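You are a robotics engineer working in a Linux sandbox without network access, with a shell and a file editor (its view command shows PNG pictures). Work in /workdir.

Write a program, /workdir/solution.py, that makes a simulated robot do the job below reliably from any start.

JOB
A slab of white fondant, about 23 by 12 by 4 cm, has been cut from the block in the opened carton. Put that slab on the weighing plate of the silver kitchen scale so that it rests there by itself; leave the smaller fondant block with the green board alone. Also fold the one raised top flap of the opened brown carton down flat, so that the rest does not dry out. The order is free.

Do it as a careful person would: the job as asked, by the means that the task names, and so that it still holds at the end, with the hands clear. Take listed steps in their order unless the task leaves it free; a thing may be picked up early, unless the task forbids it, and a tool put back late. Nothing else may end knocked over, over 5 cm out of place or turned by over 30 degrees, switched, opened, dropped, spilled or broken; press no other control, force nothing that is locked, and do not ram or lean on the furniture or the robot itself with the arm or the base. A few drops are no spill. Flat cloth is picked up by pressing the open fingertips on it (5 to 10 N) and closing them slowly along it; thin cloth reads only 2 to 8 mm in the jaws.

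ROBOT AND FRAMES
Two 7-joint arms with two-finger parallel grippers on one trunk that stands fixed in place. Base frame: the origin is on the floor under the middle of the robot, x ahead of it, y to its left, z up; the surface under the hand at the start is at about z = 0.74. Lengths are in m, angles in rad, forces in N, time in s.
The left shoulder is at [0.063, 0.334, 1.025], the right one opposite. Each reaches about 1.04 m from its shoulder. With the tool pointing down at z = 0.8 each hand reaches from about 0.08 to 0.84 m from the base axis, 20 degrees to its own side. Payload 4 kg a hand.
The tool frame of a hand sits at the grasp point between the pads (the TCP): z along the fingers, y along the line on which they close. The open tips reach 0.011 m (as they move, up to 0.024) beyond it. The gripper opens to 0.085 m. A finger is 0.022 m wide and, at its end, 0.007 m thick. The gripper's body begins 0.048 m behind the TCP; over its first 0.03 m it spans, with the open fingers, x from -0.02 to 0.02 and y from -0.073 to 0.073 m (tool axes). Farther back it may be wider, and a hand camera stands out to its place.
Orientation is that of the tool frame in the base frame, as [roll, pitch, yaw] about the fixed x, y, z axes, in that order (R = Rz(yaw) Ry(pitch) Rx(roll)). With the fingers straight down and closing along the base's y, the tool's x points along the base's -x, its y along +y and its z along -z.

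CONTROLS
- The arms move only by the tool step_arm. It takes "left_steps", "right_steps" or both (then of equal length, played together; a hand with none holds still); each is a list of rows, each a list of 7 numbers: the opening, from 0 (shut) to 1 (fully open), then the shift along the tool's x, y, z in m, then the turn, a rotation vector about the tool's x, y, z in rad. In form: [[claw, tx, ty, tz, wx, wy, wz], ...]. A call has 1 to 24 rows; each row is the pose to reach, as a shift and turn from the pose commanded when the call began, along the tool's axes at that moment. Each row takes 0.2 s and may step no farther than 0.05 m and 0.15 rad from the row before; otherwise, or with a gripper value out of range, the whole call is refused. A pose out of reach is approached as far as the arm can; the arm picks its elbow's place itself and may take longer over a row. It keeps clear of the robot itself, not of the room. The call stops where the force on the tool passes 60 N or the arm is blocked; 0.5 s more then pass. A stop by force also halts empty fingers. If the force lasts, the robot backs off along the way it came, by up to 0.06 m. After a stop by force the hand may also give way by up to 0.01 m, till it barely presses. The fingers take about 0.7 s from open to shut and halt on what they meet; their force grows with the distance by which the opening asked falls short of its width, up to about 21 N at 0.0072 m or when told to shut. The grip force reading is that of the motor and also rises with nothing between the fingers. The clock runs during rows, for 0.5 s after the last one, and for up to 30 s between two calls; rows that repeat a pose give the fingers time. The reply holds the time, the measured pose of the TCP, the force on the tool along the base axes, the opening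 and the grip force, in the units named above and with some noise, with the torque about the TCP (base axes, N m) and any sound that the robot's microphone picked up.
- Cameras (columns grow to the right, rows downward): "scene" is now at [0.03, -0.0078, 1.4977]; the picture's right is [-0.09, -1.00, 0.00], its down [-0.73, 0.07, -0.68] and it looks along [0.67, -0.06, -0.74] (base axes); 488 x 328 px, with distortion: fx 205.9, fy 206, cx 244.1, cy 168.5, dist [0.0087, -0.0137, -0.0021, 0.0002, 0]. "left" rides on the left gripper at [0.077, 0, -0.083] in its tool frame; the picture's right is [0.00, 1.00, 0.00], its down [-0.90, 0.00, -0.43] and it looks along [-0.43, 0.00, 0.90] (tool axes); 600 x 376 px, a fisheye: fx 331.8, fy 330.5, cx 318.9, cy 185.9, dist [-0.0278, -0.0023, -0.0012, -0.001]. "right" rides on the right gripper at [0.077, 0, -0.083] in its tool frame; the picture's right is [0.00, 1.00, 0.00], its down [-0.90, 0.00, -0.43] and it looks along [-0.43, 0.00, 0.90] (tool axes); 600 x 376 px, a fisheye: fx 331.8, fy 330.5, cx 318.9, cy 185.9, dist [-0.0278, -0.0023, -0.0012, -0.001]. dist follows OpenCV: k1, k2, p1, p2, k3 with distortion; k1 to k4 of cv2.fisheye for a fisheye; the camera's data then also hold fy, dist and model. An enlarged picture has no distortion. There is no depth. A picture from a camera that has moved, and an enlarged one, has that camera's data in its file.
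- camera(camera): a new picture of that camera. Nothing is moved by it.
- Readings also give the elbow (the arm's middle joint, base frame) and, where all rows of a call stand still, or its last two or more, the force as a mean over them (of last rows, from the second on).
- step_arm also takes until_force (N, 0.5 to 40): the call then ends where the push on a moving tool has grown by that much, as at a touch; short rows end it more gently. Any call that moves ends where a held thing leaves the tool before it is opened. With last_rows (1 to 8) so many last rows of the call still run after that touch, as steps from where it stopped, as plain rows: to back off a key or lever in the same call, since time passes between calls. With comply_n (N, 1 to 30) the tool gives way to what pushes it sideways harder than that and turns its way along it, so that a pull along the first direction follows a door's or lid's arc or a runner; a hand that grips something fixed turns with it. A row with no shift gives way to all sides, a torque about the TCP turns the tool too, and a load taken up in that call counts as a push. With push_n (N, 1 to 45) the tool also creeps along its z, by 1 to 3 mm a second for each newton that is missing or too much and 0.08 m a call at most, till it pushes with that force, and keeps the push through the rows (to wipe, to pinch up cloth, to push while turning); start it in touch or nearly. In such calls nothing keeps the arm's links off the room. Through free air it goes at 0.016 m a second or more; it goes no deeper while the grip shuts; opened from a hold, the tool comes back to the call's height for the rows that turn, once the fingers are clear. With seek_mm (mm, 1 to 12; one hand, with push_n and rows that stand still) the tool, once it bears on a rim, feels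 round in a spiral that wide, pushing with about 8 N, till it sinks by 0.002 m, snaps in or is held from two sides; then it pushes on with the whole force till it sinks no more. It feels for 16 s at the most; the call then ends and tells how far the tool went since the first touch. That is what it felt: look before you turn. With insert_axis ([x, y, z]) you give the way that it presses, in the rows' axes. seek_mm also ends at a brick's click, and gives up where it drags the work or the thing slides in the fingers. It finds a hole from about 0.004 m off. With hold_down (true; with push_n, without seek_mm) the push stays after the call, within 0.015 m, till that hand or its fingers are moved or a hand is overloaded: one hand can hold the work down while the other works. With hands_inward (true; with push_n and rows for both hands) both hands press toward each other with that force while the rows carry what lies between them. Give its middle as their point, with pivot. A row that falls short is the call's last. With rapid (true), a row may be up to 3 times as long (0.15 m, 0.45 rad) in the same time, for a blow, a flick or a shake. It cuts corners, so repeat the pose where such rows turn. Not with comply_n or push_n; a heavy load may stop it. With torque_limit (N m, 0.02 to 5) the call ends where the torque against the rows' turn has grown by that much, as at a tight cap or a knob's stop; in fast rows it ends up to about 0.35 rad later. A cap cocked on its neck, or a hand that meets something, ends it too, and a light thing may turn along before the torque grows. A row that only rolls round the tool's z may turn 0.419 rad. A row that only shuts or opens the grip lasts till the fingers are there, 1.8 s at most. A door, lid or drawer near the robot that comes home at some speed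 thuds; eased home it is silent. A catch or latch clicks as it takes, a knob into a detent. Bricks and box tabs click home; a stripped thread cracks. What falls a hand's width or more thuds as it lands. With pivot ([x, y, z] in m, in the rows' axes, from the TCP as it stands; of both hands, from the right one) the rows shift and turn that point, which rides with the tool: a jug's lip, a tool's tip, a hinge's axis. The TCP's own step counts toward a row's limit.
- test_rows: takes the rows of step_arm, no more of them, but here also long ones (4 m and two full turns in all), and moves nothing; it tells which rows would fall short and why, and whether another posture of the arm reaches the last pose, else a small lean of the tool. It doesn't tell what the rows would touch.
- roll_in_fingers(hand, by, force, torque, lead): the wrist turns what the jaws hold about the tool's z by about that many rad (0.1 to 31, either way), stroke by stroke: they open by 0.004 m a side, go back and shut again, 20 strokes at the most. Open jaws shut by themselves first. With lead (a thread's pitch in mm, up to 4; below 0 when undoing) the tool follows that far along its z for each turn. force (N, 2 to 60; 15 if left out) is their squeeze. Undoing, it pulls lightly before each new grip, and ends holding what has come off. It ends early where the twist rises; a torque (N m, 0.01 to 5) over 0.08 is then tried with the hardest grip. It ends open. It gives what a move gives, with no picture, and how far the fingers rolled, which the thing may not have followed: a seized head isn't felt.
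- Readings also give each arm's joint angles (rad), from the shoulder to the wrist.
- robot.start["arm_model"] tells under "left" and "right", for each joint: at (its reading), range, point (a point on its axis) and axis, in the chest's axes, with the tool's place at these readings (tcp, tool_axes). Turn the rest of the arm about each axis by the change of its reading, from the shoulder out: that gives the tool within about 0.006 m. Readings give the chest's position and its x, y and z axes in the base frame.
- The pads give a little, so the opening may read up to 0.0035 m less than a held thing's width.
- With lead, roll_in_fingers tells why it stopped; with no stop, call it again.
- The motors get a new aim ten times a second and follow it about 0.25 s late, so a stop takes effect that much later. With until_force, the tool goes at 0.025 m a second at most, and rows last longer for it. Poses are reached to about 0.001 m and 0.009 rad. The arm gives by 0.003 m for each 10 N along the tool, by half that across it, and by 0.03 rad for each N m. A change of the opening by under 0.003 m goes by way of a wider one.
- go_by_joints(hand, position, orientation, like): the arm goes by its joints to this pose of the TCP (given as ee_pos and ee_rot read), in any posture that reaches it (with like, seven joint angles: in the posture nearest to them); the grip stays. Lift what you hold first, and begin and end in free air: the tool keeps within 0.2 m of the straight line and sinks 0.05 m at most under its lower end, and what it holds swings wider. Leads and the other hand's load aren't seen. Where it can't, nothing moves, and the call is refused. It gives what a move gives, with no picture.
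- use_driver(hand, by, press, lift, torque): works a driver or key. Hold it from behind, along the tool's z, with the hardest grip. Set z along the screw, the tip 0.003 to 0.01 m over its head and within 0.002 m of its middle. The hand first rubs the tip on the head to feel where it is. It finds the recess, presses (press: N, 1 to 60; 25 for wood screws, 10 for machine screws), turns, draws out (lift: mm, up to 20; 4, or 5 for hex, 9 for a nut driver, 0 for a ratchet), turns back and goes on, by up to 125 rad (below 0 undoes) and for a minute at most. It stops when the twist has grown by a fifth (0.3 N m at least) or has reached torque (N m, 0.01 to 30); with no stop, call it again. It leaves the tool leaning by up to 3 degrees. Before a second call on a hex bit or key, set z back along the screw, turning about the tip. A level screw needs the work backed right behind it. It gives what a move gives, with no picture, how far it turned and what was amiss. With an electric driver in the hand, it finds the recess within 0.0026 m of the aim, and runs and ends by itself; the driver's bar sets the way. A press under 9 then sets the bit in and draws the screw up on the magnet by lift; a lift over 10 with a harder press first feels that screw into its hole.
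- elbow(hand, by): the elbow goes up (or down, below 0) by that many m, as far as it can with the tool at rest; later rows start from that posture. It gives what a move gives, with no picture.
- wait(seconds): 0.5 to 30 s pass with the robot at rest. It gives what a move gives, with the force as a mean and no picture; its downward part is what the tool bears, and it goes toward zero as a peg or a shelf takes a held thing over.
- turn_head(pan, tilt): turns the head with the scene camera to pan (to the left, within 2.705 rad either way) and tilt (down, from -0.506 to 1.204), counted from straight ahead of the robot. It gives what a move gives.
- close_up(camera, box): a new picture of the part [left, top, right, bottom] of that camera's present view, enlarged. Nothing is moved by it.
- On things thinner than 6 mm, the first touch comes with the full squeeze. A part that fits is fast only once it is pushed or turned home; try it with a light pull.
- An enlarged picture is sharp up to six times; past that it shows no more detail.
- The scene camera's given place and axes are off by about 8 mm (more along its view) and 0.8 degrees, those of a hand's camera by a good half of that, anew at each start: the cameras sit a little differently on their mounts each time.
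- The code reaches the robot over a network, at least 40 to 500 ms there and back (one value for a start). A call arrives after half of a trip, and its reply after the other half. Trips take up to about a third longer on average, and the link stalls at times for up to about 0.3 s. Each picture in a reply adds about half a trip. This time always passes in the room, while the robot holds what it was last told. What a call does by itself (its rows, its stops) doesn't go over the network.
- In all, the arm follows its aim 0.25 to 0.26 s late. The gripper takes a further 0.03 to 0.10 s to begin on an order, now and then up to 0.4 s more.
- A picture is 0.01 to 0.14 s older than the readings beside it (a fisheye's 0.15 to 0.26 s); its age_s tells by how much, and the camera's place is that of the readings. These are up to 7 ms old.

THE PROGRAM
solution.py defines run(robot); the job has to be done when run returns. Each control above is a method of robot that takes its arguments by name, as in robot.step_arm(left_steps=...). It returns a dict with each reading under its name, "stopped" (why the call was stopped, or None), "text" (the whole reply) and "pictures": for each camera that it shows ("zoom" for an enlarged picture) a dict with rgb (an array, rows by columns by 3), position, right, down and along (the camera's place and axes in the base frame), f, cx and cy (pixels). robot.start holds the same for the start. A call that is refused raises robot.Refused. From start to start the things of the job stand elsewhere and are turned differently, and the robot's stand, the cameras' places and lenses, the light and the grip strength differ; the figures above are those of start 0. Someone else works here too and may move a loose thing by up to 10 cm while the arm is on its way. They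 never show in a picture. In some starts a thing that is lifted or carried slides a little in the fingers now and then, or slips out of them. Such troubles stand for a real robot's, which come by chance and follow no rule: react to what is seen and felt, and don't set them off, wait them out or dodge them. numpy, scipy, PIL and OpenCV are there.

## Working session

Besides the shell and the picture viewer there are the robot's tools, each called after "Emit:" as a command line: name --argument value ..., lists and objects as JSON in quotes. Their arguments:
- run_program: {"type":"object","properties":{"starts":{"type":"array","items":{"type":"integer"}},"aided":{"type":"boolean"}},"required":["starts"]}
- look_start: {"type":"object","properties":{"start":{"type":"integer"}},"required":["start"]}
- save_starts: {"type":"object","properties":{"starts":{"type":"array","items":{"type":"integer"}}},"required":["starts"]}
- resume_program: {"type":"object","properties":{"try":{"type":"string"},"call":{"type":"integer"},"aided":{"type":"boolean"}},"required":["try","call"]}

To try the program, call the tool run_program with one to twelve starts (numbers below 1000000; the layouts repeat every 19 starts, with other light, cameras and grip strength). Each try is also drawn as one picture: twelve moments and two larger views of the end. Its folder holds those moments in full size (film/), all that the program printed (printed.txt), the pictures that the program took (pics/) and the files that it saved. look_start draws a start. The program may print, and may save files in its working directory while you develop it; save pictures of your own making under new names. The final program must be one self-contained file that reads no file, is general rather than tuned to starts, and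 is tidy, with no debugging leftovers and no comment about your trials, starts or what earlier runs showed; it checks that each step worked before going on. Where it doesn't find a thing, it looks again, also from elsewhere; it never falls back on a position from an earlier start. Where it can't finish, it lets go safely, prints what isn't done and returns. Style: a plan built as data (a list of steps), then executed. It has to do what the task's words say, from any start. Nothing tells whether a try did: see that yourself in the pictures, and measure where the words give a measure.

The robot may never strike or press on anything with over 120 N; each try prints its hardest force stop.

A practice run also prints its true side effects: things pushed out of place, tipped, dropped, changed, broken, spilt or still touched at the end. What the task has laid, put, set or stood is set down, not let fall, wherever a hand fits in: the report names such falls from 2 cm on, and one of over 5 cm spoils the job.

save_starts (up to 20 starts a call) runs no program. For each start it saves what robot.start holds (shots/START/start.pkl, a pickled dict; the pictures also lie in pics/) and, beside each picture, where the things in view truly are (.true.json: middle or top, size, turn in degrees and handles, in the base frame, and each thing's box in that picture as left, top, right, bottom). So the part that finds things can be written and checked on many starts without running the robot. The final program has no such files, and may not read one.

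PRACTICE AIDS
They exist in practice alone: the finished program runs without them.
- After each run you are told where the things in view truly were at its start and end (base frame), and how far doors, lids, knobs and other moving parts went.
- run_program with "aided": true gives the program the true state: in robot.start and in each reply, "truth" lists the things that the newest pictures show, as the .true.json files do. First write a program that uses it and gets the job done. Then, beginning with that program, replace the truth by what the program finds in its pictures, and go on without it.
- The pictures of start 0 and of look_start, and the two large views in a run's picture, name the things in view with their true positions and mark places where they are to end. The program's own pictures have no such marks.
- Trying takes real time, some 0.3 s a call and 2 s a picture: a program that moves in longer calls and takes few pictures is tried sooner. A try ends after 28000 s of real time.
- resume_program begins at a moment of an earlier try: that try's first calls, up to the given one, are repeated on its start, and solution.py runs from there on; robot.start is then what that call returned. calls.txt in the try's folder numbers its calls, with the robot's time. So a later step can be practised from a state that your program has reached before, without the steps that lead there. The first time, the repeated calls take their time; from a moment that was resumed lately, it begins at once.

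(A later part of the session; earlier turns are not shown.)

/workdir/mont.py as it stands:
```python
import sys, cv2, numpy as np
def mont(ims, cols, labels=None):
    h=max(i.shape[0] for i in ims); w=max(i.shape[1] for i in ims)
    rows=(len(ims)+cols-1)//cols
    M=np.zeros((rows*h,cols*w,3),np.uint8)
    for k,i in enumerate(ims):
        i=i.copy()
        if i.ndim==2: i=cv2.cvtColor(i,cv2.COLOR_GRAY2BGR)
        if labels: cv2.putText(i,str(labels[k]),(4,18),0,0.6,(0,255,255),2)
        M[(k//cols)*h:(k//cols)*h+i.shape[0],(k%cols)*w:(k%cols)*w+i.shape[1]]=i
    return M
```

```bash
cd /workdir && cat part_body.py
```

```text
THINGS = {
    "slab": Thing(slab_shape(), SLAB, np.radians(np.arange(0, 180, 12)), 0.55, 0.009, ((0.52, 0.05), (0.3, 0.42))),
    "scale": Thing(scale_shape(), SCALE, np.radians(np.arange(-180, 180, 10)), 0.5, 0.011, ((0.52, 0.05), (0.3, 0.42))),
    "carton": Thing(carton_shape(), CARTON, np.radians(np.arange(-40, 41, 8)), 0.55, 0.014, ((0.85, 0.0), (0.27, 0.5))),
}


def wrap(angle, around=0.0, period=2 * np.pi):
    return (angle - around + period / 2) % period - period / 2 + around


def point_of(place, part):
    """A part of a thing, in the base frame."""
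    return Rotation.from_euler("z", place.yaw).apply(part) + (*place.xy, TABLE_Z)


def gap(place, size, xy):
    """Distance of a point from a thing's footprint; negative inside."""
    local = Rotation.from_euler("z", -place.yaw).apply([*(np.asarray(xy)[:2] - place.xy), 0.0])
    beyond = np.abs(local[:2]) - size[:2] / 2
    return np.linalg.norm(np.maximum(beyond, 0)) + min(beyond.max(), 0)


def flap_is_raised(view, carton):
    """The blue liner shows, or the flap's edges stand out above the carton."""
    liner = view.sample("blue", 0.0, *project(view.pic, point_of(carton, LINER)[None])).mean()
    pose = [[*carton.xy, carton.z, carton.yaw]]
    edges = max(view.scores(flap_shape(a), pose, 2.0)[0] for a in np.radians(np.arange(12, 151, 2)))
    return liner > 0.3 or edges > 0.6


# ---------------------------------------------------------------- reach
# A Pose has the jaws' line level. Its heading is the bearing of the hand's camera side, not wrapped, so that
# it stays within the wrist's range; its lean swings the fingers from straight down toward that bearing.

def axes(pose):
    return Rotation.from_euler("ZY", [pose.heading, -pose.lean]).as_matrix() @ np.diag([1.0, -1.0, -1.0])


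def backed(pose, distance):
    return pose._replace(p=pose.p - distance * axes(pose)[:, 2])


def raised(pose, height):
    return pose._replace(p=pose.p + height * UP)


def between(a, b, share):
    return Pose(*(x + (y - x) * share for x, y in zip(a, b)))


def wrist_of(pose):
    h, lean = pose.heading, pose.lean
    return pose.p - WRIST_TO_TCP * np.array([np.sin(lean) * np.cos(h), np.sin(lean) * np.sin(h), -np.cos(lean)])


def arm_plane(hand, pose):
    """Bearing and distance of the wrist from the shoulder, and the shoulder and elbow angles, elbow up."""
    x, y, z = wrist_of(pose) - SHOULDER[hand]
    span = np.sqrt(x * x + y * y + z * z)
    at_shoulder = np.arccos(np.clip((UPPER_ARM**2 + span**2 - FOREARM**2) / (2 * UPPER_ARM * span), -1, 1))
    elbow = np.arccos(np.clip((span**2 - UPPER_ARM**2 - FOREARM**2) / (2 * UPPER_ARM * FOREARM), -1, 1))
    return np.arctan2(y, x), span, np.arctan2(np.hypot(x, y), z) - at_shoulder, elbow


def posture(hand, pose):
    bearing, _, shoulder, elbow = arm_plane(hand, pose)
    twist = pose.heading - bearing
    wrist = np.pi - shoulder - elbow - pose.lean * np.cos(twist)
    return [-SIDE[hand] * bearing, shoulder, 0.0, elbow, 0.0, wrist, -SIDE[hand] * twist]


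def moment(hand, pose):
    """What the shoulder bears with the slab in hand; the masses are lumped at elbow, wrist and TCP."""
    bearing, _, shoulder, _ = arm_plane(hand, pose)
    wrist, tcp = ((p - SHOULDER[hand])[:2] @ (np.cos(bearing), np.sin(bearing)) for p in (wrist_of(pose), pose.p))
    return 18.0 * UPPER_ARM * np.sin(shoulder) + 19.9 * wrist + (10.4 + SLAB_WEIGHT) * tcp


def workable(hand, pose, slack=0.0):
    """The arm can bear the slab at this pose and back out of it. Slack (m) eases the margins."""
    bearing, span, _, _ = arm_plane(hand, pose)
    return (abs(pose.heading - bearing) < (2.4 if pose.lean < 0.1 else 1.8) + 10 * slack
            and span > 0.32 - slack
            and np.hypot(*wrist_of(pose)[:2]) > 0.27 - slack
            and moment(hand, pose) < SHOULDER_MOMENT + 50 * slack
            and arm_plane(hand, backed(pose, HOVER))[1] < 0.712 + slack)


def grip_pose(foot, heading, lean):
    """Jaws over the middle of the standing slab, as deep as the fingers' inner links allow."""
    depth = 0.026 * np.cos(lean) - 0.02 * np.sin(lean)
    return Pose(np.asarray(foot) + (SLAB[2] - depth) * UP, heading, lean)


def best_leg(foot, yaw, target, target_yaw, on_scale):
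    """The easiest way for one hand to take the slab from its foot to the target, or None."""
    options = []
    for hand, lean in product(SIDE, np.radians([0, 10, 20, 30, 40])):
        grasps = [grip_pose(foot, h, lean) for h in wrap(yaw) + np.pi * np.arange(-2, 3)]
        grasps = [g for g in grasps if workable(hand, g)]
        releases = [grip_pose(target, h, lean) for h in target_yaw + np.radians(np.arange(-270, 271, 15)) if grasps]
        for release, grasp in product([r for r in releases if workable(hand, r)], grasps):
            cost = (3 * lean + 1.5 * abs(wrap(release.heading - target_yaw, period=np.pi))
                    + 0.2 * abs(release.heading - grasp.heading)
                    + 0.1 * abs(grasp.heading - arm_plane(hand, grasp)[0])
                    + 0.1 * max(moment(hand, grasp), moment(hand, release), 28))
            options.append((cost, Leg(hand, grasp, release, on_scale)))
    return min(options, key=lambda option: option[0])[1] if options else None


def plan_leg(foot, yaw, scale):
    """Straight to the plate if one arm can; else to a free spot nearer the robot, for either arm to go on from."""
    plate, across = point_of(scale, PLATE), wrap(scale.yaw + np.pi / 2)
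    leg = best_leg(foot, yaw, plate, across, True)
    if leg:
        return leg
    for distance, bearing in product((0.1, 0.15, 0.2, 0.25), np.radians([150, 180, 120, 210])):
        spot = np.array([foot[0] + distance * np.cos(bearing), foot[1] + distance * np.sin(bearing), TABLE_Z])
        if spot[0] > 0.35 and gap(scale, SCALE, spot) > 0.11:
            leg = best_leg(foot, yaw, spot, 0.0, False)
            if leg and best_leg(spot + (0.02, -0.02, 0), leg.release.heading, plate, across, True):
                return leg
    raise Trouble("neither arm can take the slab to the scale")


PARK = {hand: Pose(np.array([0.48, 0.52 * side, 1.15]), side * np.pi / 2, 0.0) for hand, side in SIDE.items()}
LOOKOUT = {hand: Pose(np.array([0.52, 0.14 * side, 1.22]), 0.0, 0.65) for hand, side in SIDE.items()}
HEAD_POSES = ((0.0, 0.85), (0.3, 1.0), (-0.3, 0.7))


# ---------------------------------------------------------------- the robot's controls

class Body:
    def __init__(self, robot):
        self.robot = robot
        self.reading = robot.start
        self.claw = dict.fromkeys(SIDE, 1.0)
        self.head = None
        self.scene = None

    def frame(self, hand):
        return (np.array(self.reading[f"{hand}_ee_pos"]),
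                Rotation.from_euler("xyz", self.reading[f"{hand}_ee_rot"]).as_matrix())

    def pose(self, hand):
        p, r = self.frame(hand)
        pose = Pose(p, np.arctan2(r[0, 1], -r[1, 1]), np.arctan2(r[2, 0], -r[2, 2]))
        by_joint = arm_plane(hand, pose)[0] - SIDE[hand] * self.reading[f"{hand}_joint angles"][6]
        return pose._replace(heading=wrap(pose.heading, by_joint))

    def opening(self, hand):
        return self.reading[f"{hand}_opening"]

    def load(self, hand):
        """The weight that the hand bears."""
        self.reading = self.robot.wait(seconds=0.5)
        return -self.reading[f"{hand}_force"][2]

    def move(self, hand, goals, step=0.035, until_force=None):
        """Go through the goals in straight lines; False if the move was stopped."""
        path, last = [], self.pose(hand)
        for goal in goals:
            turn = np.hypot(goal.heading - last.heading, goal.lean - last.lean)
            count = int(max(np.linalg.norm(goal.p - last.p) / step, turn / 0.11)) + 1
            path += [between(last, goal, (i + 1) / count) for i in range(count)]
            last = goal
        options = {"until_force": until_force} if until_force else {}
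        for first in range(0, len(path), 24):
            p, r = self.frame(hand)
            rows = [[self.claw[hand], *(r.T @ (pose.p - p)).tolist(),
                     *Rotation.from_matrix(r.T @ axes(pose)).as_rotvec().tolist()] for pose in path[first:first + 24]]
            self.reading = self.robot.step_arm(**{f"{hand}_steps": rows}, **options)
            if self.reading["stopped"]:
                return False
        return True

    def go(self, hand, goals, step=0.035, until_force=None):
        """A move that has to arrive."""
        if not self.move(hand, goals, step, until_force):
            raise Trouble(f"the {hand} hand was stopped on its way")
        now = self.pose(hand)
        if np.linalg.norm(now.p - goals[-1].p) > 0.012 or abs(now.heading - goals[-1].heading) > 0.08:
            raise Trouble(f"the {hand} hand fell short of its goal")

    def grip(self, hand, claw):
        self.claw[hand] = claw
        self.reading = self.robot.step_arm(**{f"{hand}_steps": [[claw, 0, 0, 0, 0, 0, 0]]})

    def park(self, hand):
        """Back out, rise above everything on the table and go to the side, elbow up."""
        now, goal = self.pose(hand), PARK[hand]
        if np.linalg.norm(now.p - goal.p) < 0.01:
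            return
        if now.p[2] < 1.12:
            inward = (SHOULDER[hand] - now.p) * (1, 1, 0) * 0.25
            self.move(hand, [raised(now, 0.02), now._replace(p=now.p + inward + (1.14 - now.p[2]) * UP)])
        orientation = Rotation.from_matrix(axes(goal)).as_euler("xyz")
        try:
            self.reading = self.robot.go_by_joints(hand=hand, position=goal.p.tolist(), orientation=orientation.tolist(),
                                                   like=[float(angle) for angle in posture(hand, goal)])
        except self.robot.Refused:
            self.move(hand, [goal])

    def turn_head(self, head):
        if head != self.head:
            self.reading = self.robot.turn_head(pan=head[0], tilt=head[1])
            self.scene = self.robot.camera(camera="scene")["pictures"]["scene"]
            self.head = head

    def view(self, camera, middle, half, height):
        """A new picture; that of the head camera is enlarged to the given part of the table."""
        if camera != "scene":
            return View(self.robot.camera(camera=camera)["pictures"][camera])
        corners = [(*np.add(middle, np.multiply(half, signs)), TABLE_Z + z)
                   for signs in product((-1, 1), repeat=2) for z in (0, height)]
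        u, v = project(self.scene, corners)
        rows, columns = self.scene["rgb"].shape[:2]
        box = [int(np.clip(u.min(), 0, columns - 40)), int(np.clip(v.min(), 0, rows - 40)),
               int(np.clip(u.max(), 40, columns)), int(np.clip(v.max(), 40, rows))]
        return View(self.robot.close_up(camera="scene", box=box)["pictures"]["zoom"])


# ---------------------------------------------------------------- the job

class Job:
    def __init__(self, robot):
        self.body = Body(robot)
        self.places = {}
        self.scene_error = np.zeros(2)
        self.leg = None
        self.holding = False

    # Finding things.

    def foot_of(self, xy):
        """What the slab stands on at this spot."""
        on_scale = "scale" in self.places and gap(self.places["scale"], SCALE, xy) < 0
        return np.array([*xy, TABLE_Z + SCALE[2] * on_scale])

    def fit(self, name, camera, middle, half):
        """The best match near middle in a new picture, as that camera has it."""
        thing = THINGS[name]
        view = self.body.view(camera, middle, np.add(half, thing.size[0] / 2), thing.size[2] + 0.1 * (name == "carton"))
        z = self.foot_of(middle)[2] if name == "slab" and max(half) < 0.2 else TABLE_Z
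        return view, view.find(thing.shape, middle, half, thing.yaws, z, thing.step)

    def sight(self, name, camera, near, within):
        """The thing's place if that camera shows it near that spot, else None."""
        error = self.scene_error if camera == "scene" else 0.0
        _, place = self.fit(name, camera, near + error, (within, within))
        return place._replace(xy=place.xy - error) if place.score >= THINGS[name].least_score else None

    def search(self, name):
        """Find a thing anywhere in reach: from the head, turned several ways, then from each hand."""
        for camera, where in [("scene", head) for head in HEAD_POSES] + list(LOOKOUT.items()):
            if camera == "scene":
                self.body.turn_head(where)
            else:
                self.body.go(camera, [where])
            _, rough = self.fit(name, camera, *THINGS[name].area)
            place = self.sight(name, camera, rough.xy, 0.05)
            if camera != "scene":
                self.body.park(camera)
            if place:
                self.body.turn_head(HEAD_POSES[0])
                self.places[name] = place
                return place
        raise Trouble(f"the {name} is not to be seen")

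    def refine(self, name, hand):
        """Measure a thing from close by; how far it lies from where it was thought to be."""
        known = self.places[name]
        place = self.sight(name, hand, known.xy, 0.12)
        if place is None:
            raise Trouble(f"the {name} is no longer where it was")
        shift = np.linalg.norm(place.xy - known.xy)
        if name != "slab" and shift < 0.03:
            self.scene_error += known.xy - place.xy
        self.places[name] = place
        return shift

    def watch_scale(self):
        """Follow the scale if it has been moved, with whichever camera sees past the arm."""
        idle = next(hand for hand in SIDE if hand != self.leg.hand)
        for camera in ("scene", idle, self.leg.hand):
            place = self.sight("scale", camera, self.places["scale"].xy, 0.12)
            if place:
                if np.linalg.norm(place.xy - self.places["scale"].xy) > 0.02:
                    self.places["scale"] = place
                return

    # Hands.

    def clear_hands(self):
        for hand in SIDE:
            self.body.park(hand)

    def hands_are_clear(self):
        return all(np.linalg.norm(self.body.pose(hand).p - PARK[hand].p) < 0.03 for hand in SIDE)

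    # The flap.

    def flap_is_flat(self):
        if "carton" not in self.places:
            self.search("carton")
        view, carton = self.fit("carton", "scene", self.places["carton"].xy + self.scene_error, (0.12, 0.12))
        if carton.score < THINGS["carton"].least_score:
            del self.places["carton"]
            raise Trouble("the carton is no longer where it was")
        self.places["carton"] = carton._replace(xy=carton.xy - self.scene_error)
        return not flap_is_raised(view, carton)

    def by_flap(self, degrees, off, along=-0.07):
        """Pose of the shut fingers, off the outer side of the flap when that is open by this angle."""
        carton, angle = self.places["carton"], np.radians(degrees)
        out, normal = np.array([0, np.cos(angle), np.sin(angle)]), np.array([0, -np.sin(angle), np.cos(angle)])
        return Pose(point_of(carton, HINGE + (along, 0, 0) + 0.08 * out + off * normal), carton.yaw + 0.45, 0.87)

    def carton_viewpoint(self):
        carton = self.places["carton"]
        return Pose(point_of(carton, HINGE + (-0.3, -0.02, 0.17)), carton.yaw + 0.15, 1.0)

    def look_at_carton(self):
        for _ in range(3):
            self.body.go("right", [self.carton_viewpoint()])
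            if self.refine("carton", "right") < 0.04:
                return
        raise Trouble("the carton does not stay put")

    def get_behind_flap(self):
        self.body.grip("right", 0.0)
        self.body.go("right", [raised(self.by_flap(120, 0.08, along=-0.25), 0.03)])
        self.body.go("right", [self.by_flap(120, 0.08)], 0.02, until_force=8)

    def sweep_flap_over(self):
        self.body.go("right", [self.by_flap(a, 0.037) for a in range(120, -1, -10)], 0.015, until_force=8)

    def press_flap_home(self):
        flat = self.by_flap(0, TIPS_BELOW_TCP + 0.003)
        touched = not self.body.move("right", [raised(flat, -0.012)], 0.001, until_force=3)
        height = self.body.pose("right").p[2] - flat.p[2]
        self.body.go("right", [raised(flat, 0.06), self.carton_viewpoint()], 0.025)
        self.body.grip("right", 1.0)
        if not touched or height > 0.008:
            raise Trouble("the flap was not felt to lie flat")

    # The slab.

    def slab_is_on_plate(self):
        scale, slab = self.search("scale"), self.search("slab")
        return np.linalg.norm(slab.xy - point_of(scale, PLATE)[:2]) < 0.025

    def update_leg(self):
        """Fit the chosen leg to the latest places, or choose anew if it no longer works."""
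        slab, scale, leg = self.places["slab"], self.places["scale"], self.leg
        foot = self.foot_of(slab.xy)
        if leg:
            grasp = grip_pose(foot, wrap(slab.yaw, leg.grasp.heading, np.pi), leg.grasp.lean)
            release = self.release_pose()
            spot_free = leg.on_scale or gap(scale, SCALE, release.p) > 0.09
            if spot_free and all(workable(leg.hand, pose, 0.015) for pose in (grasp, release)):
                self.leg = leg._replace(grasp=grasp, release=release)
                return
        self.leg = plan_leg(foot, slab.yaw, scale)
        if leg and leg.hand != self.leg.hand:
            self.body.park(leg.hand)

    def release_pose(self):
        release = self.leg.release
        if not self.leg.on_scale:
            return release
        return grip_pose(point_of(self.places["scale"], PLATE), release.heading, release.lean)

    def hover_over(self, pose):
        """Go over a grip pose, at a height that clears the slab whether it stands on the table or the scale."""
        hand, hover = self.leg.hand, backed(pose, HOVER)
        now = self.body.pose(hand)
        self.body.go(hand, [raised(between(now, hover, share), 0.02) for share in (0.2, 0.8)] + [hover])

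    def look_at_scale(self):
        self.leg = None
        self.update_leg()
        if self.leg.on_scale and gap(self.places["scale"], SCALE, self.places["slab"].xy) > 0.03:
            self.hover_over(self.leg.release)
            self.refine("scale", self.leg.hand)
            self.update_leg()

    def look_at_slab(self):
        for _ in range(4):
            before = self.leg
            self.hover_over(before.grasp)
            shift = self.refine("slab", before.hand)
            self.update_leg()
            turn = abs(self.leg.grasp.heading - before.grasp.heading) + abs(self.leg.grasp.lean - before.grasp.lean)
            if shift < 0.02 and turn < 0.15 and self.leg.hand == before.hand:
                return
        raise Trouble("the slab does not stay put")

    def grasp_slab(self):
        hand, grasp = self.leg.hand, self.leg.grasp
        self.body.go(hand, [backed(grasp, HOVER - 0.01), grasp], 0.005, until_force=4)
        self.body.grip(hand, 0.0)
        self.holding = True
        if not self.jaws_on_slab():
            raise Trouble("the jaws did not close on the slab")

    def jaws_on_slab(self):
        return abs(self.body.opening(self.leg.hand) - SLAB[1]) < 0.008

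    def check_hold(self):
        if not self.jaws_on_slab() or self.body.load(self.leg.hand) < 0.75 * SLAB_WEIGHT:
            raise Trouble("the slab is not hanging in the hand")

    def carrying(self, pose):
        """This grip pose at the height where the slab's foot just clears the scale."""
        return grip_pose((*pose.p[:2], TABLE_Z + SCALE[2] + CARRY_CLEARANCE), pose.heading, pose.lean)

    def lift_slab(self):
        lifted = self.carrying(self.leg.grasp)
        self.body.go(self.leg.hand, [lifted], 0.006)
        self.check_hold()

    def carry_slab(self):
        """In short stretches that end at any change of force, with a look at the scale after each."""
        hand = self.leg.hand
        for _ in range(12):
            self.watch_scale()
            self.leg = self.leg._replace(release=self.release_pose())
            if not workable(hand, self.leg.release, 0.025):
                raise Trouble("the scale is now out of this arm's reach")
            now, goal = self.body.pose(hand), self.carrying(self.leg.release)
            distance = np.linalg.norm((goal.p - now.p)[:2])
            if distance < 0.005 and abs(goal.heading - now.heading) < 0.05:
                return
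            goal = self.carrying(between(now, goal, 1 / np.ceil(distance / 0.15 + 1e-6)))
            self.body.move(hand, [goal], 0.01, until_force=5)
            self.check_hold()
        raise Trouble("the slab could not be brought over its place")

    def lower_slab(self):
        hand = self.leg.hand
        if self.body.move(hand, [raised(self.leg.release, -0.009)], 0.003, until_force=6):
            raise Trouble("nothing bore the slab where the plate should be")
        self.hand_over_weight()

    def hand_over_weight(self):
        """Sink by as much as the arm gives, until the slab bears on what is under it."""
        hand = self.leg.hand
        for _ in range(4):
            load = self.body.load(hand)
            if load < 3:
                return
            self.body.move(hand, [raised(self.body.pose(hand), -0.0003 * load)], 0.002)
        raise Trouble("the slab does not come to rest")

    def let_go(self):
        hand = self.leg.hand
        self.body.grip(hand, 1.0)
        self.holding = False
        self.body.move(hand, [backed(self.body.pose(hand), HOVER)], 0.012)

    # Recovery.

    def recover(self):
        """Set down and let go of whatever is held, then clear the hands."""
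        if self.holding:
            hand = self.leg.hand
            if self.jaws_on_slab() and self.body.load(hand) > 0.5 * SLAB_WEIGHT:
                now = self.body.pose(hand)
                if -0.07 < gap(self.places["scale"], SCALE, now.p) < 0.08:
                    self.body.move(hand, [self.carrying(now), self.carrying(self.leg.grasp)], 0.01, until_force=8)
                self.body.move(hand, [raised(self.body.pose(hand), -0.06)], 0.003, until_force=6)
            self.let_go()
        for hand in SIDE:
            if self.body.pose(hand).p[2] < 1.05:
                self.body.move(hand, [backed(self.body.pose(hand), 0.05)], 0.012)
            self.body.park(hand)
            if self.body.claw[hand] < 1:
                self.body.grip(hand, 1.0)


FOLD = [Job.look_at_carton, Job.get_behind_flap, Job.sweep_flap_over, Job.press_flap_home, Job.clear_hands]
WEIGH = [Job.look_at_scale, Job.look_at_slab, Job.grasp_slab, Job.lift_slab, Job.carry_slab, Job.lower_slab,
         Job.let_go, Job.clear_hands]
PLAN = [
    Step("the hands are out of the head camera's view", [Job.clear_hands], Job.hands_are_clear, 2),
    Step("the carton's flap lies flat", FOLD, Job.flap_is_flat, 3),
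    Step("the slab stands on the scale's plate", WEIGH, Job.slab_is_on_plate, 7),
    Step("the carton's flap still lies flat", FOLD, Job.flap_is_flat, 1),
    Step("the hands are clear", [Job.clear_hands], Job.hands_are_clear, 2),
]


def achieve(job, step, refused):
    """Check the step's goal and, while it is not met and tries are left, run its actions."""
    for tries_left in range(step.tries, -1, -1):
        try:
            if step.done(job):
                return True
            for action in step.act if tries_left else []:
                action(job)
        except (Trouble, refused) as trouble:
            print(f"While seeing to it that {step.goal}: {trouble}")
            job.recover()
    return False


def run(robot):
    job = Job(robot)
    for step in PLAN:
        print(f"{'Done' if achieve(job, step, robot.Refused) else 'NOT DONE'}: {step.goal}")
```

```bash
cd /workdir && cat part_dev.py show.py && ls runs
```

```text
# ---- development logging
import pickle as _pk, builtins as _bi, traceback as _tb
_LOG, _TXT = [], []
def print(*a):
    _TXT.append(' '.join(map(str, a)))
    if not str(a[0]).startswith('Done'): _bi.print(*a)
class _Spy:
    def __init__(s, r): s.r = r; s.start = r.start; s.Refused = r.Refused; s.T = {}; s.n = 0; s.note(r.start)
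    def note(s, r):
        for t in r.get('truth', []): s.T[t['name']] = t
    def __getattr__(s, name):
        def call(**kw):
            r = getattr(s.r, name)(**kw); s.note(r); s.n += 1
            for c, p in r.get('pictures', {}).items():
                _LOG.append((f'{s.n}', c, p, dict(s.T), {}))
            hs = [h for h in SIDE if f'{h}_steps' in kw or kw.get('hand') == h] or ([_JOB[0].leg.hand] if name == 'wait' else [])
            tr = [(t.get('centre'), t.get('yaw'), t.get('tilt')) for k, t in s.T.items() if k.startswith('front end left')]
            for h in hs:
                _TXT.append(f"{s.n:3} {name[:4]} {h[0]} t{r['clock']} {r[h+'_ee_pos']} F{r[h+'_force']} M{r[h+'_moment']} o{r[h+'_opening']} g{r[h+'_gripper_force']} J{np.round(r[h+'_joint angles'],1)} {tr or ''} {(r['stopped'] or '')[:110]} {' '.join(l for l in r['text'].split(chr(10)) if 'heard' in l)}")
            if not hs: _TXT.append(f"{s.n:3} {name} {kw} {tr or ''}")
            return r
        return call
_JOB = []
_fit, _init, _run = Job.fit, Job.__init__, run
def _fit2(self, name, camera, middle, half):
    v, p = _fit(self, name, camera, middle, half)
    _TXT.append(f"    fit {name} {camera} {np.round(p.xy,4)} z{p.z:.3f} yaw{np.degrees(p.yaw):.1f} s={p.score:.2f} half{half[0]}")
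    return v, p
def _init2(self, robot): _init(self, robot); _JOB[:] = [self]
Job.fit, Job.__init__ = _fit2, _init2
def _named(f):
    def g(job):
        _TXT.append(f'== {f.__name__}' + (f' {job.leg.hand} lean {np.degrees(job.leg.grasp.lean):.0f} {np.degrees([job.leg.grasp.heading, job.leg.release.heading]).round()} on_scale {job.leg.on_scale}' if f.__name__ == 'grasp_slab' else ''))
        return f(job)
    return g
FOLD[:] = map(_named, FOLD); WEIGH[:] = map(_named, WEIGH)
def run(robot):
    _LOG.clear(); _TXT.clear()
    try: _run(_Spy(robot))
    except Exception: _TXT.append(_tb.format_exc()); raise
    finally:
        _pk.dump(_LOG, open('log.pkl', 'wb')); open('log.txt', 'w').write('\n'.join(_TXT) + '\n')
import sys,pickle,cv2
from mont import mont
runs=sys.argv[1].split(','); tags=sys.argv[2].split(','); cols=int(sys.argv[3]) if len(sys.argv)>3 else 3; sc=float(sys.argv[4]) if len(sys.argv)>4 else 0.8
ims=[];lab=[]
for r in runs:
    for tag,cam,p,T,rd in pickle.load(open(f'runs/{r}/log.pkl','rb')):
        if tag in tags: ims.append(p['rgb'][...,::-1].copy()); lab.append(r[4:]+' '+tag)
cv2.imwrite('view/a.png',cv2.resize(mont(ims,cols,lab),None,fx=sc,fy=sc,interpolation=cv2.INTER_AREA))
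002_start0
003_start0
003_start4
004_start4
005_start1
005_start10
005_start12
005_start13
005_start14
005_start2
005_start3
005_start5
005_start6
005_start7
005_start8
005_start9
006_start11
006_start15
006_start17
006_start4
```

Emit:
run_program --starts '[100,101,102,103,104,105,106,107,108,109,110,111]' --aided true

```text
start 100: the program ran to its end; ended at 158 s after 60 calls; force stops 0; side effects: none; picture: runs/007_start100/film.png
truly, at the start (base frame, m): front end left fondant slab of the opened carton middle [0.521, -0.093, 0.853], turned 13.0 degrees; kitchen scale pan top [0.394, 0.2, 0.758], turned -90.0 degrees; opened carton right flap middle [0.896, -0.229, 1.037], turned to 120.0 degrees (shut 0.0, open 150.0); kitchen scale tare button middle [0.3, 0.145, 0.759], slid to -0.0 (shut 0.0, open 0.002); kitchen scale middle [0.376, 0.2, 0.749], turned -90.0 degrees
truly, at the end (base frame, m): front end left fondant slab of the opened carton middle [0.392, 0.2, 0.871], turned 90.0 degrees; kitchen scale pan top [0.394, 0.2, 0.758], turned -90.0 degrees; opened carton right flap middle [0.891, -0.142, 0.989], turned to -0.0 degrees (shut 0.0, open 150.0); wire bow middle [0.548, 0.5, 0.75], turned -90.0 degrees; taped carton front flap middle [0.854, 0.525, 0.985], turned to -0.0 degrees (shut 0.0, open 150.0); yellow-ended wooden block middle [0.719, -0.522, 0.797], turned -135.0 degrees; bottom wax paper sheet middle [0.612, -0.397, 0.74]; middle wax paper sheet middle [0.613, -0.395, 0.741]; top wax paper sheet middle [0.614, -0.393, 0.741]
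truly, parts that move: opened carton right flap turns from 0 (shut) to 150 (open) degrees: 120 at the start, -0 to 120 on the way, -0 at the end; kitchen scale tare button slides from 0 (shut) to 2 (open) mm: -0 at the start, -0 to -0 on the way, -0 at the end; taped carton front flap turns from 0 (shut) to 150 (open) degrees: -0 at the start, -0 to -0 on the way, -0 at the end; opened carton front flap turns from 0 (shut) to 150 (open) degrees: -0 at the start, -0 to -0 on the way, -0 at the end; opened carton left flap turns from 0 (shut) to 150 (open) degrees: -0 at the start, -0 to -0 on the way, -0 at the end; opened carton back flap turns from 0 (shut) to 150 (open) degrees: -0 at the start, -0 to -0 on the way, -0 at the end; opened carton torn flap turns from 0 (shut) to 150 (open) degrees: -0 at the start, -0 to -0 on the way, -0 at the end

start 101: the program ran to its end; ended at 146 s after 52 calls; force stops 0; side effects: none; picture: runs/007_start101/film.png
truly, at the start (base frame, m): front end left fondant slab of the opened carton middle [0.431, -0.025, 0.853], turned -59.0 degrees; kitchen scale pan top [0.362, 0.25, 0.758], turned -90.0 degrees; opened carton right flap middle [0.896, -0.179, 1.037], turned to 120.0 degrees (shut 0.0, open 150.0); kitchen scale middle [0.344, 0.25, 0.749], turned -90.0 degrees; opened carton front flap middle [0.788, -0.033, 0.985], turned to -0.0 degrees (shut 0.0, open 150.0); kitchen scale tare button middle [0.268, 0.195, 0.759], slid to -0.0 (shut 0.0, open 0.002)
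truly, at the end (base frame, m): front end left fondant slab of the opened carton middle [0.354, 0.249, 0.871], turned -90.0 degrees; kitchen scale pan top [0.362, 0.25, 0.758], turned -90.0 degrees; opened carton right flap middle [0.891, -0.092, 0.989], turned to -0.0 degrees (shut 0.0, open 150.0); wire bow middle [0.548, 0.55, 0.75], turned -90.0 degrees; taped carton front flap middle [0.854, 0.575, 0.985], turned to -0.0 degrees (shut 0.0, open 150.0); yellow-ended wooden block middle [0.719, -0.472, 0.797], turned -135.0 degrees
truly, parts that move: opened carton right flap turns from 0 (shut) to 150 (open) degrees: 120 at the start, -0 to 120 on the way, -0 at the end; opened carton front flap turns from 0 (shut) to 150 (open) degrees: -0 at the start, -0 to -0 on the way, -0 at the end; kitchen scale tare button slides from 0 (shut) to 2 (open) mm: -0 at the start, -0 to -0 on the way, -0 at the end; taped carton front flap turns from 0 (shut) to 150 (open) degrees: -0 at the start, -0 to -0 on the way, -0 at the end; opened carton left flap turns from 0 (shut) to 150 (open) degrees: -0 at the start, -0 to -0 on the way, -0 at the end; opened carton back flap turns from 0 (shut) to 150 (open) degrees: -0 at the start, -0 to -0 on the way, -0 at the end; opened carton torn flap turns from 0 (shut) to 150 (open) degrees: -0 at the start, -0 to -0 on the way, -0 at the end

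start 102: the program ran to its end; ended at 164 s after 66 calls; force stops 0; side effects: none; picture: runs/007_start102/film.png
truly, at the start (base frame, m): front end left fondant slab of the opened carton middle [0.453, -0.021, 0.853], turned -28.0 degrees; kitchen scale pan top [0.62, 0.25, 0.758], turned -90.0 degrees; opened carton right flap middle [0.896, -0.179, 1.037], turned to 120.0 degrees (shut 0.0, open 150.0)
truly, at the end (base frame, m): front end left fondant slab of the opened carton middle [0.623, 0.245, 0.871], turned -90.0 degrees; kitchen scale pan top [0.62, 0.25, 0.758], turned -90.0 degrees; opened carton right flap middle [0.891, -0.092, 0.989], turned to -0.0 degrees (shut 0.0, open 150.0); wire bow middle [0.548, 0.55, 0.75], turned -90.0 degrees; taped carton front flap middle [0.854, 0.575, 0.985], turned to -0.0 degrees (shut 0.0, open 150.0); yellow-ended wooden block middle [0.719, -0.472, 0.797], turned -135.0 degrees
truly, parts that move: opened carton right flap turns from 0 (shut) to 150 (open) degrees: 120 at the start, -0 to 120 on the way, -0 at the end; taped carton front flap turns from 0 (shut) to 150 (open) degrees: -0 at the start, -0 to -0 on the way, -0 at the end; opened carton front flap turns from 0 (shut) to 150 (open) degrees: -0 at the start, -0 to -0 on the way, -0 at the end; opened carton left flap turns from 0 (shut) to 150 (open) degrees: -0 at the start, -0 to -0 on the way, -0 at the end; opened carton back flap turns from 0 (shut) to 150 (open) degrees: -0 at the start, -0 to -0 on the way, -0 at the end; opened carton torn flap turns from 0 (shut) to 150 (open) degrees: -0 at the start, -0 to -0 on the way, -0 at the end; kitchen scale tare button slides from 0 (shut) to 2 (open) mm: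 -0 at the start, -0 to -0 on the way, -0 at the end; taped carton right flap turns from 0 (shut) to 150 (open) degrees: -0 at the start, -0 to -0 on the way, -0 at the end

start 103: the program ran to its end; ended at 133 s after 59 calls; force stops 0; side effects: none; picture: runs/007_start103/film.png
truly, at the start (base frame, m): front end left fondant slab of the opened carton middle [0.409, -0.015, 0.853], turned -152.0 degrees; kitchen scale pan top [0.544, 0.25, 0.758], turned -90.0 degrees; opened carton right flap middle [0.896, -0.179, 1.037], turned to 120.0 degrees (shut 0.0, open 150.0); kitchen scale tare button middle [0.45, 0.195, 0.759], slid to -0.0 (shut 0.0, open 0.002)
truly, at the end (base frame, m): front end left fondant slab of the opened carton middle [0.541, 0.247, 0.871], turned -91.0 degrees; kitchen scale pan top [0.544, 0.25, 0.758], turned -90.0 degrees; opened carton right flap middle [0.891, -0.092, 0.989], turned to -0.0 degrees (shut 0.0, open 150.0); wire bow middle [0.548, 0.55, 0.75], turned -90.0 degrees; taped carton front flap middle [0.854, 0.575, 0.985], turned to -0.0 degrees (shut 0.0, open 150.0); yellow-ended wooden block middle [0.719, -0.472, 0.797], turned -135.0 degrees
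truly, parts that move: opened carton right flap turns from 0 (shut) to 150 (open) degrees: 120 at the start, -0 to 120 on the way, -0 at the end; kitchen scale tare button slides from 0 (shut) to 2 (open) mm: -0 at the start, -0 to -0 on the way, -0 at the end; taped carton front flap turns from 0 (shut) to 150 (open) degrees: -0 at the start, -0 to -0 on the way, -0 at the end; opened carton front flap turns from 0 (shut) to 150 (open) degrees: -0 at the start, -0 to -0 on the way, -0 at the end; opened carton left flap turns from 0 (shut) to 150 (open) degrees: -0 at the start, -0 to -0 on the way, -0 at the end; opened carton back flap turns from 0 (shut) to 150 (open) degrees: -0 at the start, -0 to -0 on the way, -0 at the end; opened carton torn flap turns from 0 (shut) to 150 (open) degrees: -0 at the start, -0 to -0 on the way, -0 at the end

start 104: the program ran to its end; ended at 135 s after 54 calls; force stops 0; side effects: none; picture: runs/007_start104/film.png
truly, at the start (base frame, m): front end left fondant slab of the opened carton middle [0.586, -0.151, 0.853], turned -1.0 degrees; kitchen scale pan top [0.53, 0.12, 0.758], turned -90.0 degrees; opened carton right flap middle [0.946, -0.279, 1.037], turned to 120.0 degrees (shut 0.0, open 150.0); kitchen scale tare button middle [0.436, 0.065, 0.759], slid to -0.0 (shut 0.0, open 0.002); kitchen scale middle [0.512, 0.12, 0.749], turned -90.0 degrees
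truly, at the end (base frame, m): front end left fondant slab of the opened carton middle [0.533, 0.121, 0.871], turned 90.0 degrees; kitchen scale pan top [0.53, 0.12, 0.758], turned -90.0 degrees; opened carton right flap middle [0.941, -0.192, 0.989], turned to -0.0 degrees (shut 0.0, open 150.0); wire bow middle [0.598, 0.45, 0.75], turned -90.0 degrees
truly, parts that move: opened carton right flap turns from 0 (shut) to 150 (open) degrees: 120 at the start, -0 to 120 on the way, -0 at the end; kitchen scale tare button slides from 0 (shut) to 2 (open) mm: -0 at the start, -0 to -0 on the way, -0 at the end; opened carton front flap turns from 0 (shut) to 150 (open) degrees: -0 at the start, -0 to -0 on the way, -0 at the end; opened carton left flap turns from 0 (shut) to 150 (open) degrees: -0 at the start, -0 to -0 on the way, -0 at the end; opened carton back flap turns from 0 (shut) to 150 (open) degrees: -0 at the start, -0 to -0 on the way, -0 at the end; opened carton torn flap turns from 0 (shut) to 150 (open) degrees: -0 at the start, -0 to -0 on the way, -0 at the end

start 105: the program ran to its end; ended at 136 s after 54 calls; force stops 0; side effects: none; picture: runs/007_start105/film.png
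truly, at the start (base frame, m): front end left fondant slab of the opened carton middle [0.425, -0.016, 0.853], turned 175.0 degrees; kitchen scale pan top [0.377, 0.25, 0.758], turned -90.0 degrees; opened carton right flap middle [0.896, -0.179, 1.037], turned to 120.0 degrees (shut 0.0, open 150.0); kitchen scale middle [0.359, 0.25, 0.749], turned -90.0 degrees; kitchen scale tare button middle [0.283, 0.195, 0.759], slid to -0.0 (shut 0.0, open 0.002)
truly, at the end (base frame, m): front end left fondant slab of the opened carton middle [0.373, 0.247, 0.871], turned 91.0 degrees; kitchen scale pan top [0.377, 0.25, 0.758], turned -90.0 degrees; opened carton right flap middle [0.891, -0.092, 0.989], turned to -0.0 degrees (shut 0.0, open 150.0); wire bow middle [0.548, 0.55, 0.75], turned -90.0 degrees; taped carton front flap middle [0.854, 0.575, 0.985], turned to -0.0 degrees (shut 0.0, open 150.0); yellow-ended wooden block middle [0.719, -0.472, 0.797], turned -135.0 degrees
truly, parts that move: opened carton right flap turns from 0 (shut) to 150 (open) degrees: 120 at the start, -0 to 120 on the way, -0 at the end; kitchen scale tare button slides from 0 (shut) to 2 (open) mm: -0 at the start, -0 to -0 on the way, -0 at the end; taped carton front flap turns from 0 (shut) to 150 (open) degrees: -0 at the start, -0 to -0 on the way, -0 at the end; opened carton front flap turns from 0 (shut) to 150 (open) degrees: -0 at the start, -0 to -0 on the way, -0 at the end; opened carton left flap turns from 0 (shut) to 150 (open) degrees: -0 at the start, -0 to -0 on the way, -0 at the end; opened carton back flap turns from 0 (shut) to 150 (open) degrees: -0 at the start, -0 to -0 on the way, -0 at the end; opened carton torn flap turns from 0 (shut) to 150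 (open) degrees: -0 at the start, -0 to -0 on the way, -0 at the end

start 106: the program ran to its end; ended at 188 s after 82 calls; force stops 0; side effects: none; picture: runs/007_start106/film.png
truly, at the start (base frame, m): front end left fondant slab of the opened carton middle [0.563, -0.1, 0.853], turned -119.0 degrees; kitchen scale pan top [0.634, 0.15, 0.758], turned -90.0 degrees; opened carton right flap middle [0.946, -0.279, 1.037], turned to 120.0 degrees (shut 0.0, open 150.0)
truly, at the end (base frame, m): front end left fondant slab of the opened carton middle [0.642, 0.147, 0.871], turned 90.0 degrees; kitchen scale pan top [0.634, 0.15, 0.758], turned -90.0 degrees; opened carton right flap middle [0.941, -0.192, 0.989], turned to -0.0 degrees (shut 0.0, open 150.0); wire bow middle [0.598, 0.45, 0.75], turned -90.0 degrees
truly, parts that move: opened carton right flap turns from 0 (shut) to 150 (open) degrees: 120 at the start, -0 to 120 on the way, -0 at the end; opened carton front flap turns from 0 (shut) to 150 (open) degrees: -0 at the start, -0 to -0 on the way, -0 at the end; opened carton left flap turns from 0 (shut) to 150 (open) degrees: -0 at the start, -0 to -0 on the way, -0 at the end; opened carton back flap turns from 0 (shut) to 150 (open) degrees: -0 at the start, -0 to -0 on the way, -0 at the end; opened carton torn flap turns from 0 (shut) to 150 (open) degrees: -0 at the start, -0 to -0 on the way, -0 at the end; kitchen scale tare button slides from 0 (shut) to 2 (open) mm: -0 at the start, -0 to -0 on the way, -0 at the end; taped carton front flap turns from 0 (shut) to 150 (open) degrees: -0 at the start, -0 to -0 on the way, -0 at the end; taped carton right flap turns from 0 (shut) to 150 (open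) degrees: -0 at the start, -0 to -0 on the way, -0 at the end

start 107: the program ran to its end; ended at 151 s after 59 calls; force stops 0; side effects: none; picture: runs/007_start107/film.png
truly, at the start (base frame, m): front end left fondant slab of the opened carton middle [0.579, -0.056, 0.853], turned -90.0 degrees; kitchen scale pan top [0.617, 0.25, 0.758], turned -90.0 degrees; opened carton right flap middle [0.896, -0.179, 1.037], turned to 120.0 degrees (shut 0.0, open 150.0); kitchen scale tare button middle [0.523, 0.195, 0.759], slid to -0.0 (shut 0.0, open 0.002); opened carton front flap middle [0.788, -0.033, 0.985], turned to -0.0 degrees (shut 0.0, open 150.0); opened carton left flap middle [0.818, 0.031, 0.989], turned to -0.0 degrees (shut 0.0, open 150.0); kitchen scale middle [0.599, 0.25, 0.749], turned -90.0 degrees
truly, at the end (base frame, m): front end left fondant slab of the opened carton middle [0.621, 0.248, 0.871], turned -90.0 degrees; kitchen scale pan top [0.617, 0.25, 0.758], turned -90.0 degrees; opened carton right flap middle [0.891, -0.092, 0.989], turned to -0.0 degrees (shut 0.0, open 150.0); wire bow middle [0.548, 0.55, 0.75], turned -90.0 degrees; taped carton front flap middle [0.854, 0.575, 0.985], turned to -0.0 degrees (shut 0.0, open 150.0); yellow-ended wooden block middle [0.719, -0.472, 0.797], turned -135.0 degrees
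truly, parts that move: opened carton right flap turns from 0 (shut) to 150 (open) degrees: 120 at the start, -0 to 120 on the way, -0 at the end; kitchen scale tare button slides from 0 (shut) to 2 (open) mm: -0 at the start, -0 to -0 on the way, -0 at the end; opened carton front flap turns from 0 (shut) to 150 (open) degrees: -0 at the start, -0 to -0 on the way, -0 at the end; opened carton left flap turns from 0 (shut) to 150 (open) degrees: -0 at the start, -0 to -0 on the way, -0 at the end; taped carton front flap turns from 0 (shut) to 150 (open) degrees: -0 at the start, -0 to -0 on the way, -0 at the end; opened carton back flap turns from 0 (shut) to 150 (open) degrees: -0 at the start, -0 to -0 on the way, -0 at the end; opened carton torn flap turns from 0 (shut) to 150 (open) degrees: -0 at the start, -0 to -0 on the way, -0 at the end; taped carton right flap turns from 0 (shut) to 150 (open) degrees: -0 at the start, -0 to -0 on the way, -0 at the end

start 108: the program ran to its end; ended at 144 s after 56 calls; force stops 0; side effects: none; picture: runs/007_start108/film.png
truly, at the start (base frame, m): front end left fondant slab of the opened carton middle [0.544, -0.094, 0.853], turned 26.0 degrees; kitchen scale pan top [0.61, 0.2, 0.758], turned -90.0 degrees; opened carton right flap middle [0.896, -0.229, 1.037], turned to 120.0 degrees (shut 0.0, open 150.0); opened carton front flap middle [0.788, -0.083, 0.985], turned to -0.0 degrees (shut 0.0, open 150.0)
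truly, at the end (base frame, m): front end left fondant slab of the opened carton middle [0.62, 0.2, 0.871], turned -90.0 degrees; kitchen scale pan top [0.61, 0.2, 0.758], turned -90.0 degrees; opened carton right flap middle [0.891, -0.142, 0.989], turned to -0.0 degrees (shut 0.0, open 150.0); wire bow middle [0.548, 0.5, 0.75], turned -90.0 degrees; taped carton front flap middle [0.854, 0.525, 0.985], turned to -0.0 degrees (shut 0.0, open 150.0); yellow-ended wooden block middle [0.719, -0.522, 0.797], turned -135.0 degrees; bottom wax paper sheet middle [0.612, -0.397, 0.74]; middle wax paper sheet middle [0.613, -0.395, 0.741]; top wax paper sheet middle [0.614, -0.393, 0.741]
truly, parts that move: opened carton right flap turns from 0 (shut) to 150 (open) degrees: 120 at the start, -0 to 120 on the way, -0 at the end; opened carton front flap turns from 0 (shut) to 150 (open) degrees: -0 at the start, -0 to -0 on the way, -0 at the end; taped carton front flap turns from 0 (shut) to 150 (open) degrees: -0 at the start, -0 to -0 on the way, -0 at the end; opened carton left flap turns from 0 (shut) to 150 (open) degrees: -0 at the start, -0 to -0 on the way, -0 at the end; opened carton back flap turns from 0 (shut) to 150 (open) degrees: -0 at the start, -0 to -0 on the way, -0 at the end; opened carton torn flap turns from 0 (shut) to 150 (open) degrees: -0 at the start, -0 to -0 on the way, -0 at the end; kitchen scale tare button slides from 0 (shut) to 2 (open) mm: -0 at the start, -0 to -0 on the way, -0 at the end; taped carton right flap turns from 0 (shut) to 150 (open) degrees: -0 at the start, -0 to -0 on the way, -0 at the end

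start 109: the program ran to its end; ended at 142 s after 55 calls; force stops 0; side effects: none; picture: runs/007_start109/film.png
truly, at the start (base frame, m): front end left fondant slab of the opened carton middle [0.567, -0.103, 0.853], turned 111.0 degrees; kitchen scale pan top [0.371, 0.2, 0.758], turned -90.0 degrees; opened carton right flap middle [0.896, -0.229, 1.037], turned to 120.0 degrees (shut 0.0, open 150.0); kitchen scale tare button middle [0.277, 0.145, 0.759], slid to -0.0 (shut 0.0, open 0.002); kitchen scale middle [0.353, 0.2, 0.749], turned -90.0 degrees
truly, at the end (base frame, m): front end left fondant slab of the opened carton middle [0.372, 0.202, 0.871], turned 90.0 degrees; kitchen scale pan top [0.371, 0.2, 0.758], turned -90.0 degrees; opened carton right flap middle [0.891, -0.142, 0.989], turned to -0.0 degrees (shut 0.0, open 150.0); wire bow middle [0.548, 0.5, 0.75], turned -90.0 degrees; taped carton front flap middle [0.854, 0.525, 0.985], turned to -0.0 degrees (shut 0.0, open 150.0); yellow-ended wooden block middle [0.719, -0.522, 0.797], turned -135.0 degrees; bottom wax paper sheet middle [0.612, -0.397, 0.74]; middle wax paper sheet middle [0.613, -0.395, 0.741]; top wax paper sheet middle [0.614, -0.393, 0.741]
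truly, parts that move: opened carton right flap turns from 0 (shut) to 150 (open) degrees: 120 at the start, -0 to 120 on the way, -0 at the end; kitchen scale tare button slides from 0 (shut) to 2 (open) mm: -0 at the start, -0 to -0 on the way, -0 at the end; taped carton front flap turns from 0 (shut) to 150 (open) degrees: -0 at the start, -0 to -0 on the way, -0 at the end; opened carton front flap turns from 0 (shut) to 150 (open) degrees: -0 at the start, -0 to -0 on the way, -0 at the end; opened carton left flap turns from 0 (shut) to 150 (open) degrees: -0 at the start, -0 to -0 on the way, -0 at the end; opened carton back flap turns from 0 (shut) to 150 (open) degrees: -0 at the start, -0 to -0 on the way, -0 at the end; opened carton torn flap turns from 0 (shut) to 150 (open) degrees: -0 at the start, -0 to -0 on the way, -0 at the end

start 110: the program ran to its end; ended at 144 s after 57 calls; force stops 0; side effects: none; picture: runs/007_start110/film.png
truly, at the start (base frame, m): front end left fondant slab of the opened carton middle [0.555, -0.108, 0.853], turned -124.0 degrees; kitchen scale pan top [0.423, 0.2, 0.758], turned -90.0 degrees; opened carton right flap middle [0.896, -0.229, 1.037], turned to 120.0 degrees (shut 0.0, open 150.0); kitchen scale tare button middle [0.329, 0.145, 0.759], slid to -0.0 (shut 0.0, open 0.002); kitchen scale middle [0.405, 0.2, 0.749], turned -90.0 degrees
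truly, at the end (base frame, m): front end left fondant slab of the opened carton middle [0.426, 0.208, 0.871], turned -90.0 degrees; kitchen scale pan top [0.423, 0.2, 0.758], turned -90.0 degrees; opened carton right flap middle [0.891, -0.142, 0.989], turned to -0.0 degrees (shut 0.0, open 150.0); wire bow middle [0.548, 0.5, 0.75], turned -90.0 degrees; taped carton front flap middle [0.854, 0.525, 0.985], turned to -0.0 degrees (shut 0.0, open 150.0); yellow-ended wooden block middle [0.719, -0.522, 0.797], turned -135.0 degrees; bottom wax paper sheet middle [0.612, -0.397, 0.74]; middle wax paper sheet middle [0.613, -0.395, 0.741]; top wax paper sheet middle [0.614, -0.393, 0.741]
truly, parts that move: opened carton right flap turns from 0 (shut) to 150 (open) degrees: 120 at the start, -0 to 120 on the way, -0 at the end; kitchen scale tare button slides from 0 (shut) to 2 (open) mm: -0 at the start, -0 to -0 on the way, -0 at the end; taped carton front flap turns from 0 (shut) to 150 (open) degrees: -0 at the start, -0 to -0 on the way, -0 at the end; opened carton front flap turns from 0 (shut) to 150 (open) degrees: -0 at the start, -0 to -0 on the way, -0 at the end; opened carton left flap turns from 0 (shut) to 150 (open) degrees: -0 at the start, -0 to -0 on the way, -0 at the end; opened carton back flap turns from 0 (shut) to 150 (open) degrees: -0 at the start, -0 to -0 on the way, -0 at the end; opened carton torn flap turns from 0 (shut) to 150 (open) degrees: -0 at the start, -0 to -0 on the way, -0 at the end

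start 111: the program ran to its end; ended at 143 s after 62 calls; force stops 0; side effects: none; picture: runs/007_start111/film.png
truly, at the start (base frame, m): front end left fondant slab of the opened carton middle [0.469, -0.022, 0.853], turned 3.0 degrees; kitchen scale pan top [0.65, 0.25, 0.758], turned -90.0 degrees; opened carton right flap middle [0.896, -0.179, 1.037], turned to 120.0 degrees (shut 0.0, open 150.0); kitchen scale tare button middle [0.556, 0.195, 0.759], slid to -0.0 (shut 0.0, open 0.002); opened carton front flap middle [0.788, -0.033, 0.985], turned to -0.0 degrees (shut 0.0, open 150.0)
truly, at the end (base frame, m): front end left fondant slab of the opened carton middle [0.654, 0.251, 0.871], turned 91.0 degrees; kitchen scale pan top [0.65, 0.25, 0.758], turned -90.0 degrees; opened carton right flap middle [0.891, -0.092, 0.989], turned to -0.0 degrees (shut 0.0, open 150.0); wire bow middle [0.548, 0.55, 0.75], turned -90.0 degrees; taped carton front flap middle [0.854, 0.575, 0.985], turned to -0.0 degrees (shut 0.0, open 150.0); yellow-ended wooden block middle [0.719, -0.472, 0.797], turned -135.0 degrees
truly, parts that move: opened carton right flap turns from 0 (shut) to 150 (open) degrees: 120 at the start, -0 to 120 on the way, -0 at the end; kitchen scale tare button slides from 0 (shut) to 2 (open) mm: -0 at the start, -0 to -0 on the way, -0 at the end; opened carton front flap turns from 0 (shut) to 150 (open) degrees: -0 at the start, -0 to -0 on the way, -0 at the end; taped carton front flap turns from 0 (shut) to 150 (open) degrees: -0 at the start, -0 to -0 on the way, -0 at the end; opened carton left flap turns from 0 (shut) to 150 (open) degrees: -0 at the start, -0 to -0 on the way, -0 at the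 end; opened carton back flap turns from 0 (shut) to 150 (open) degrees: -0 at the start, -0 to -0 on the way, -0 at the end; opened carton torn flap turns from 0 (shut) to 150 (open) degrees: -0 at the start, -0 to -0 on the way, -0 at the end; taped carton right flap turns from 0 (shut) to 150 (open) degrees: -0 at the start, -0 to -0 on the way, -0 at the end
```

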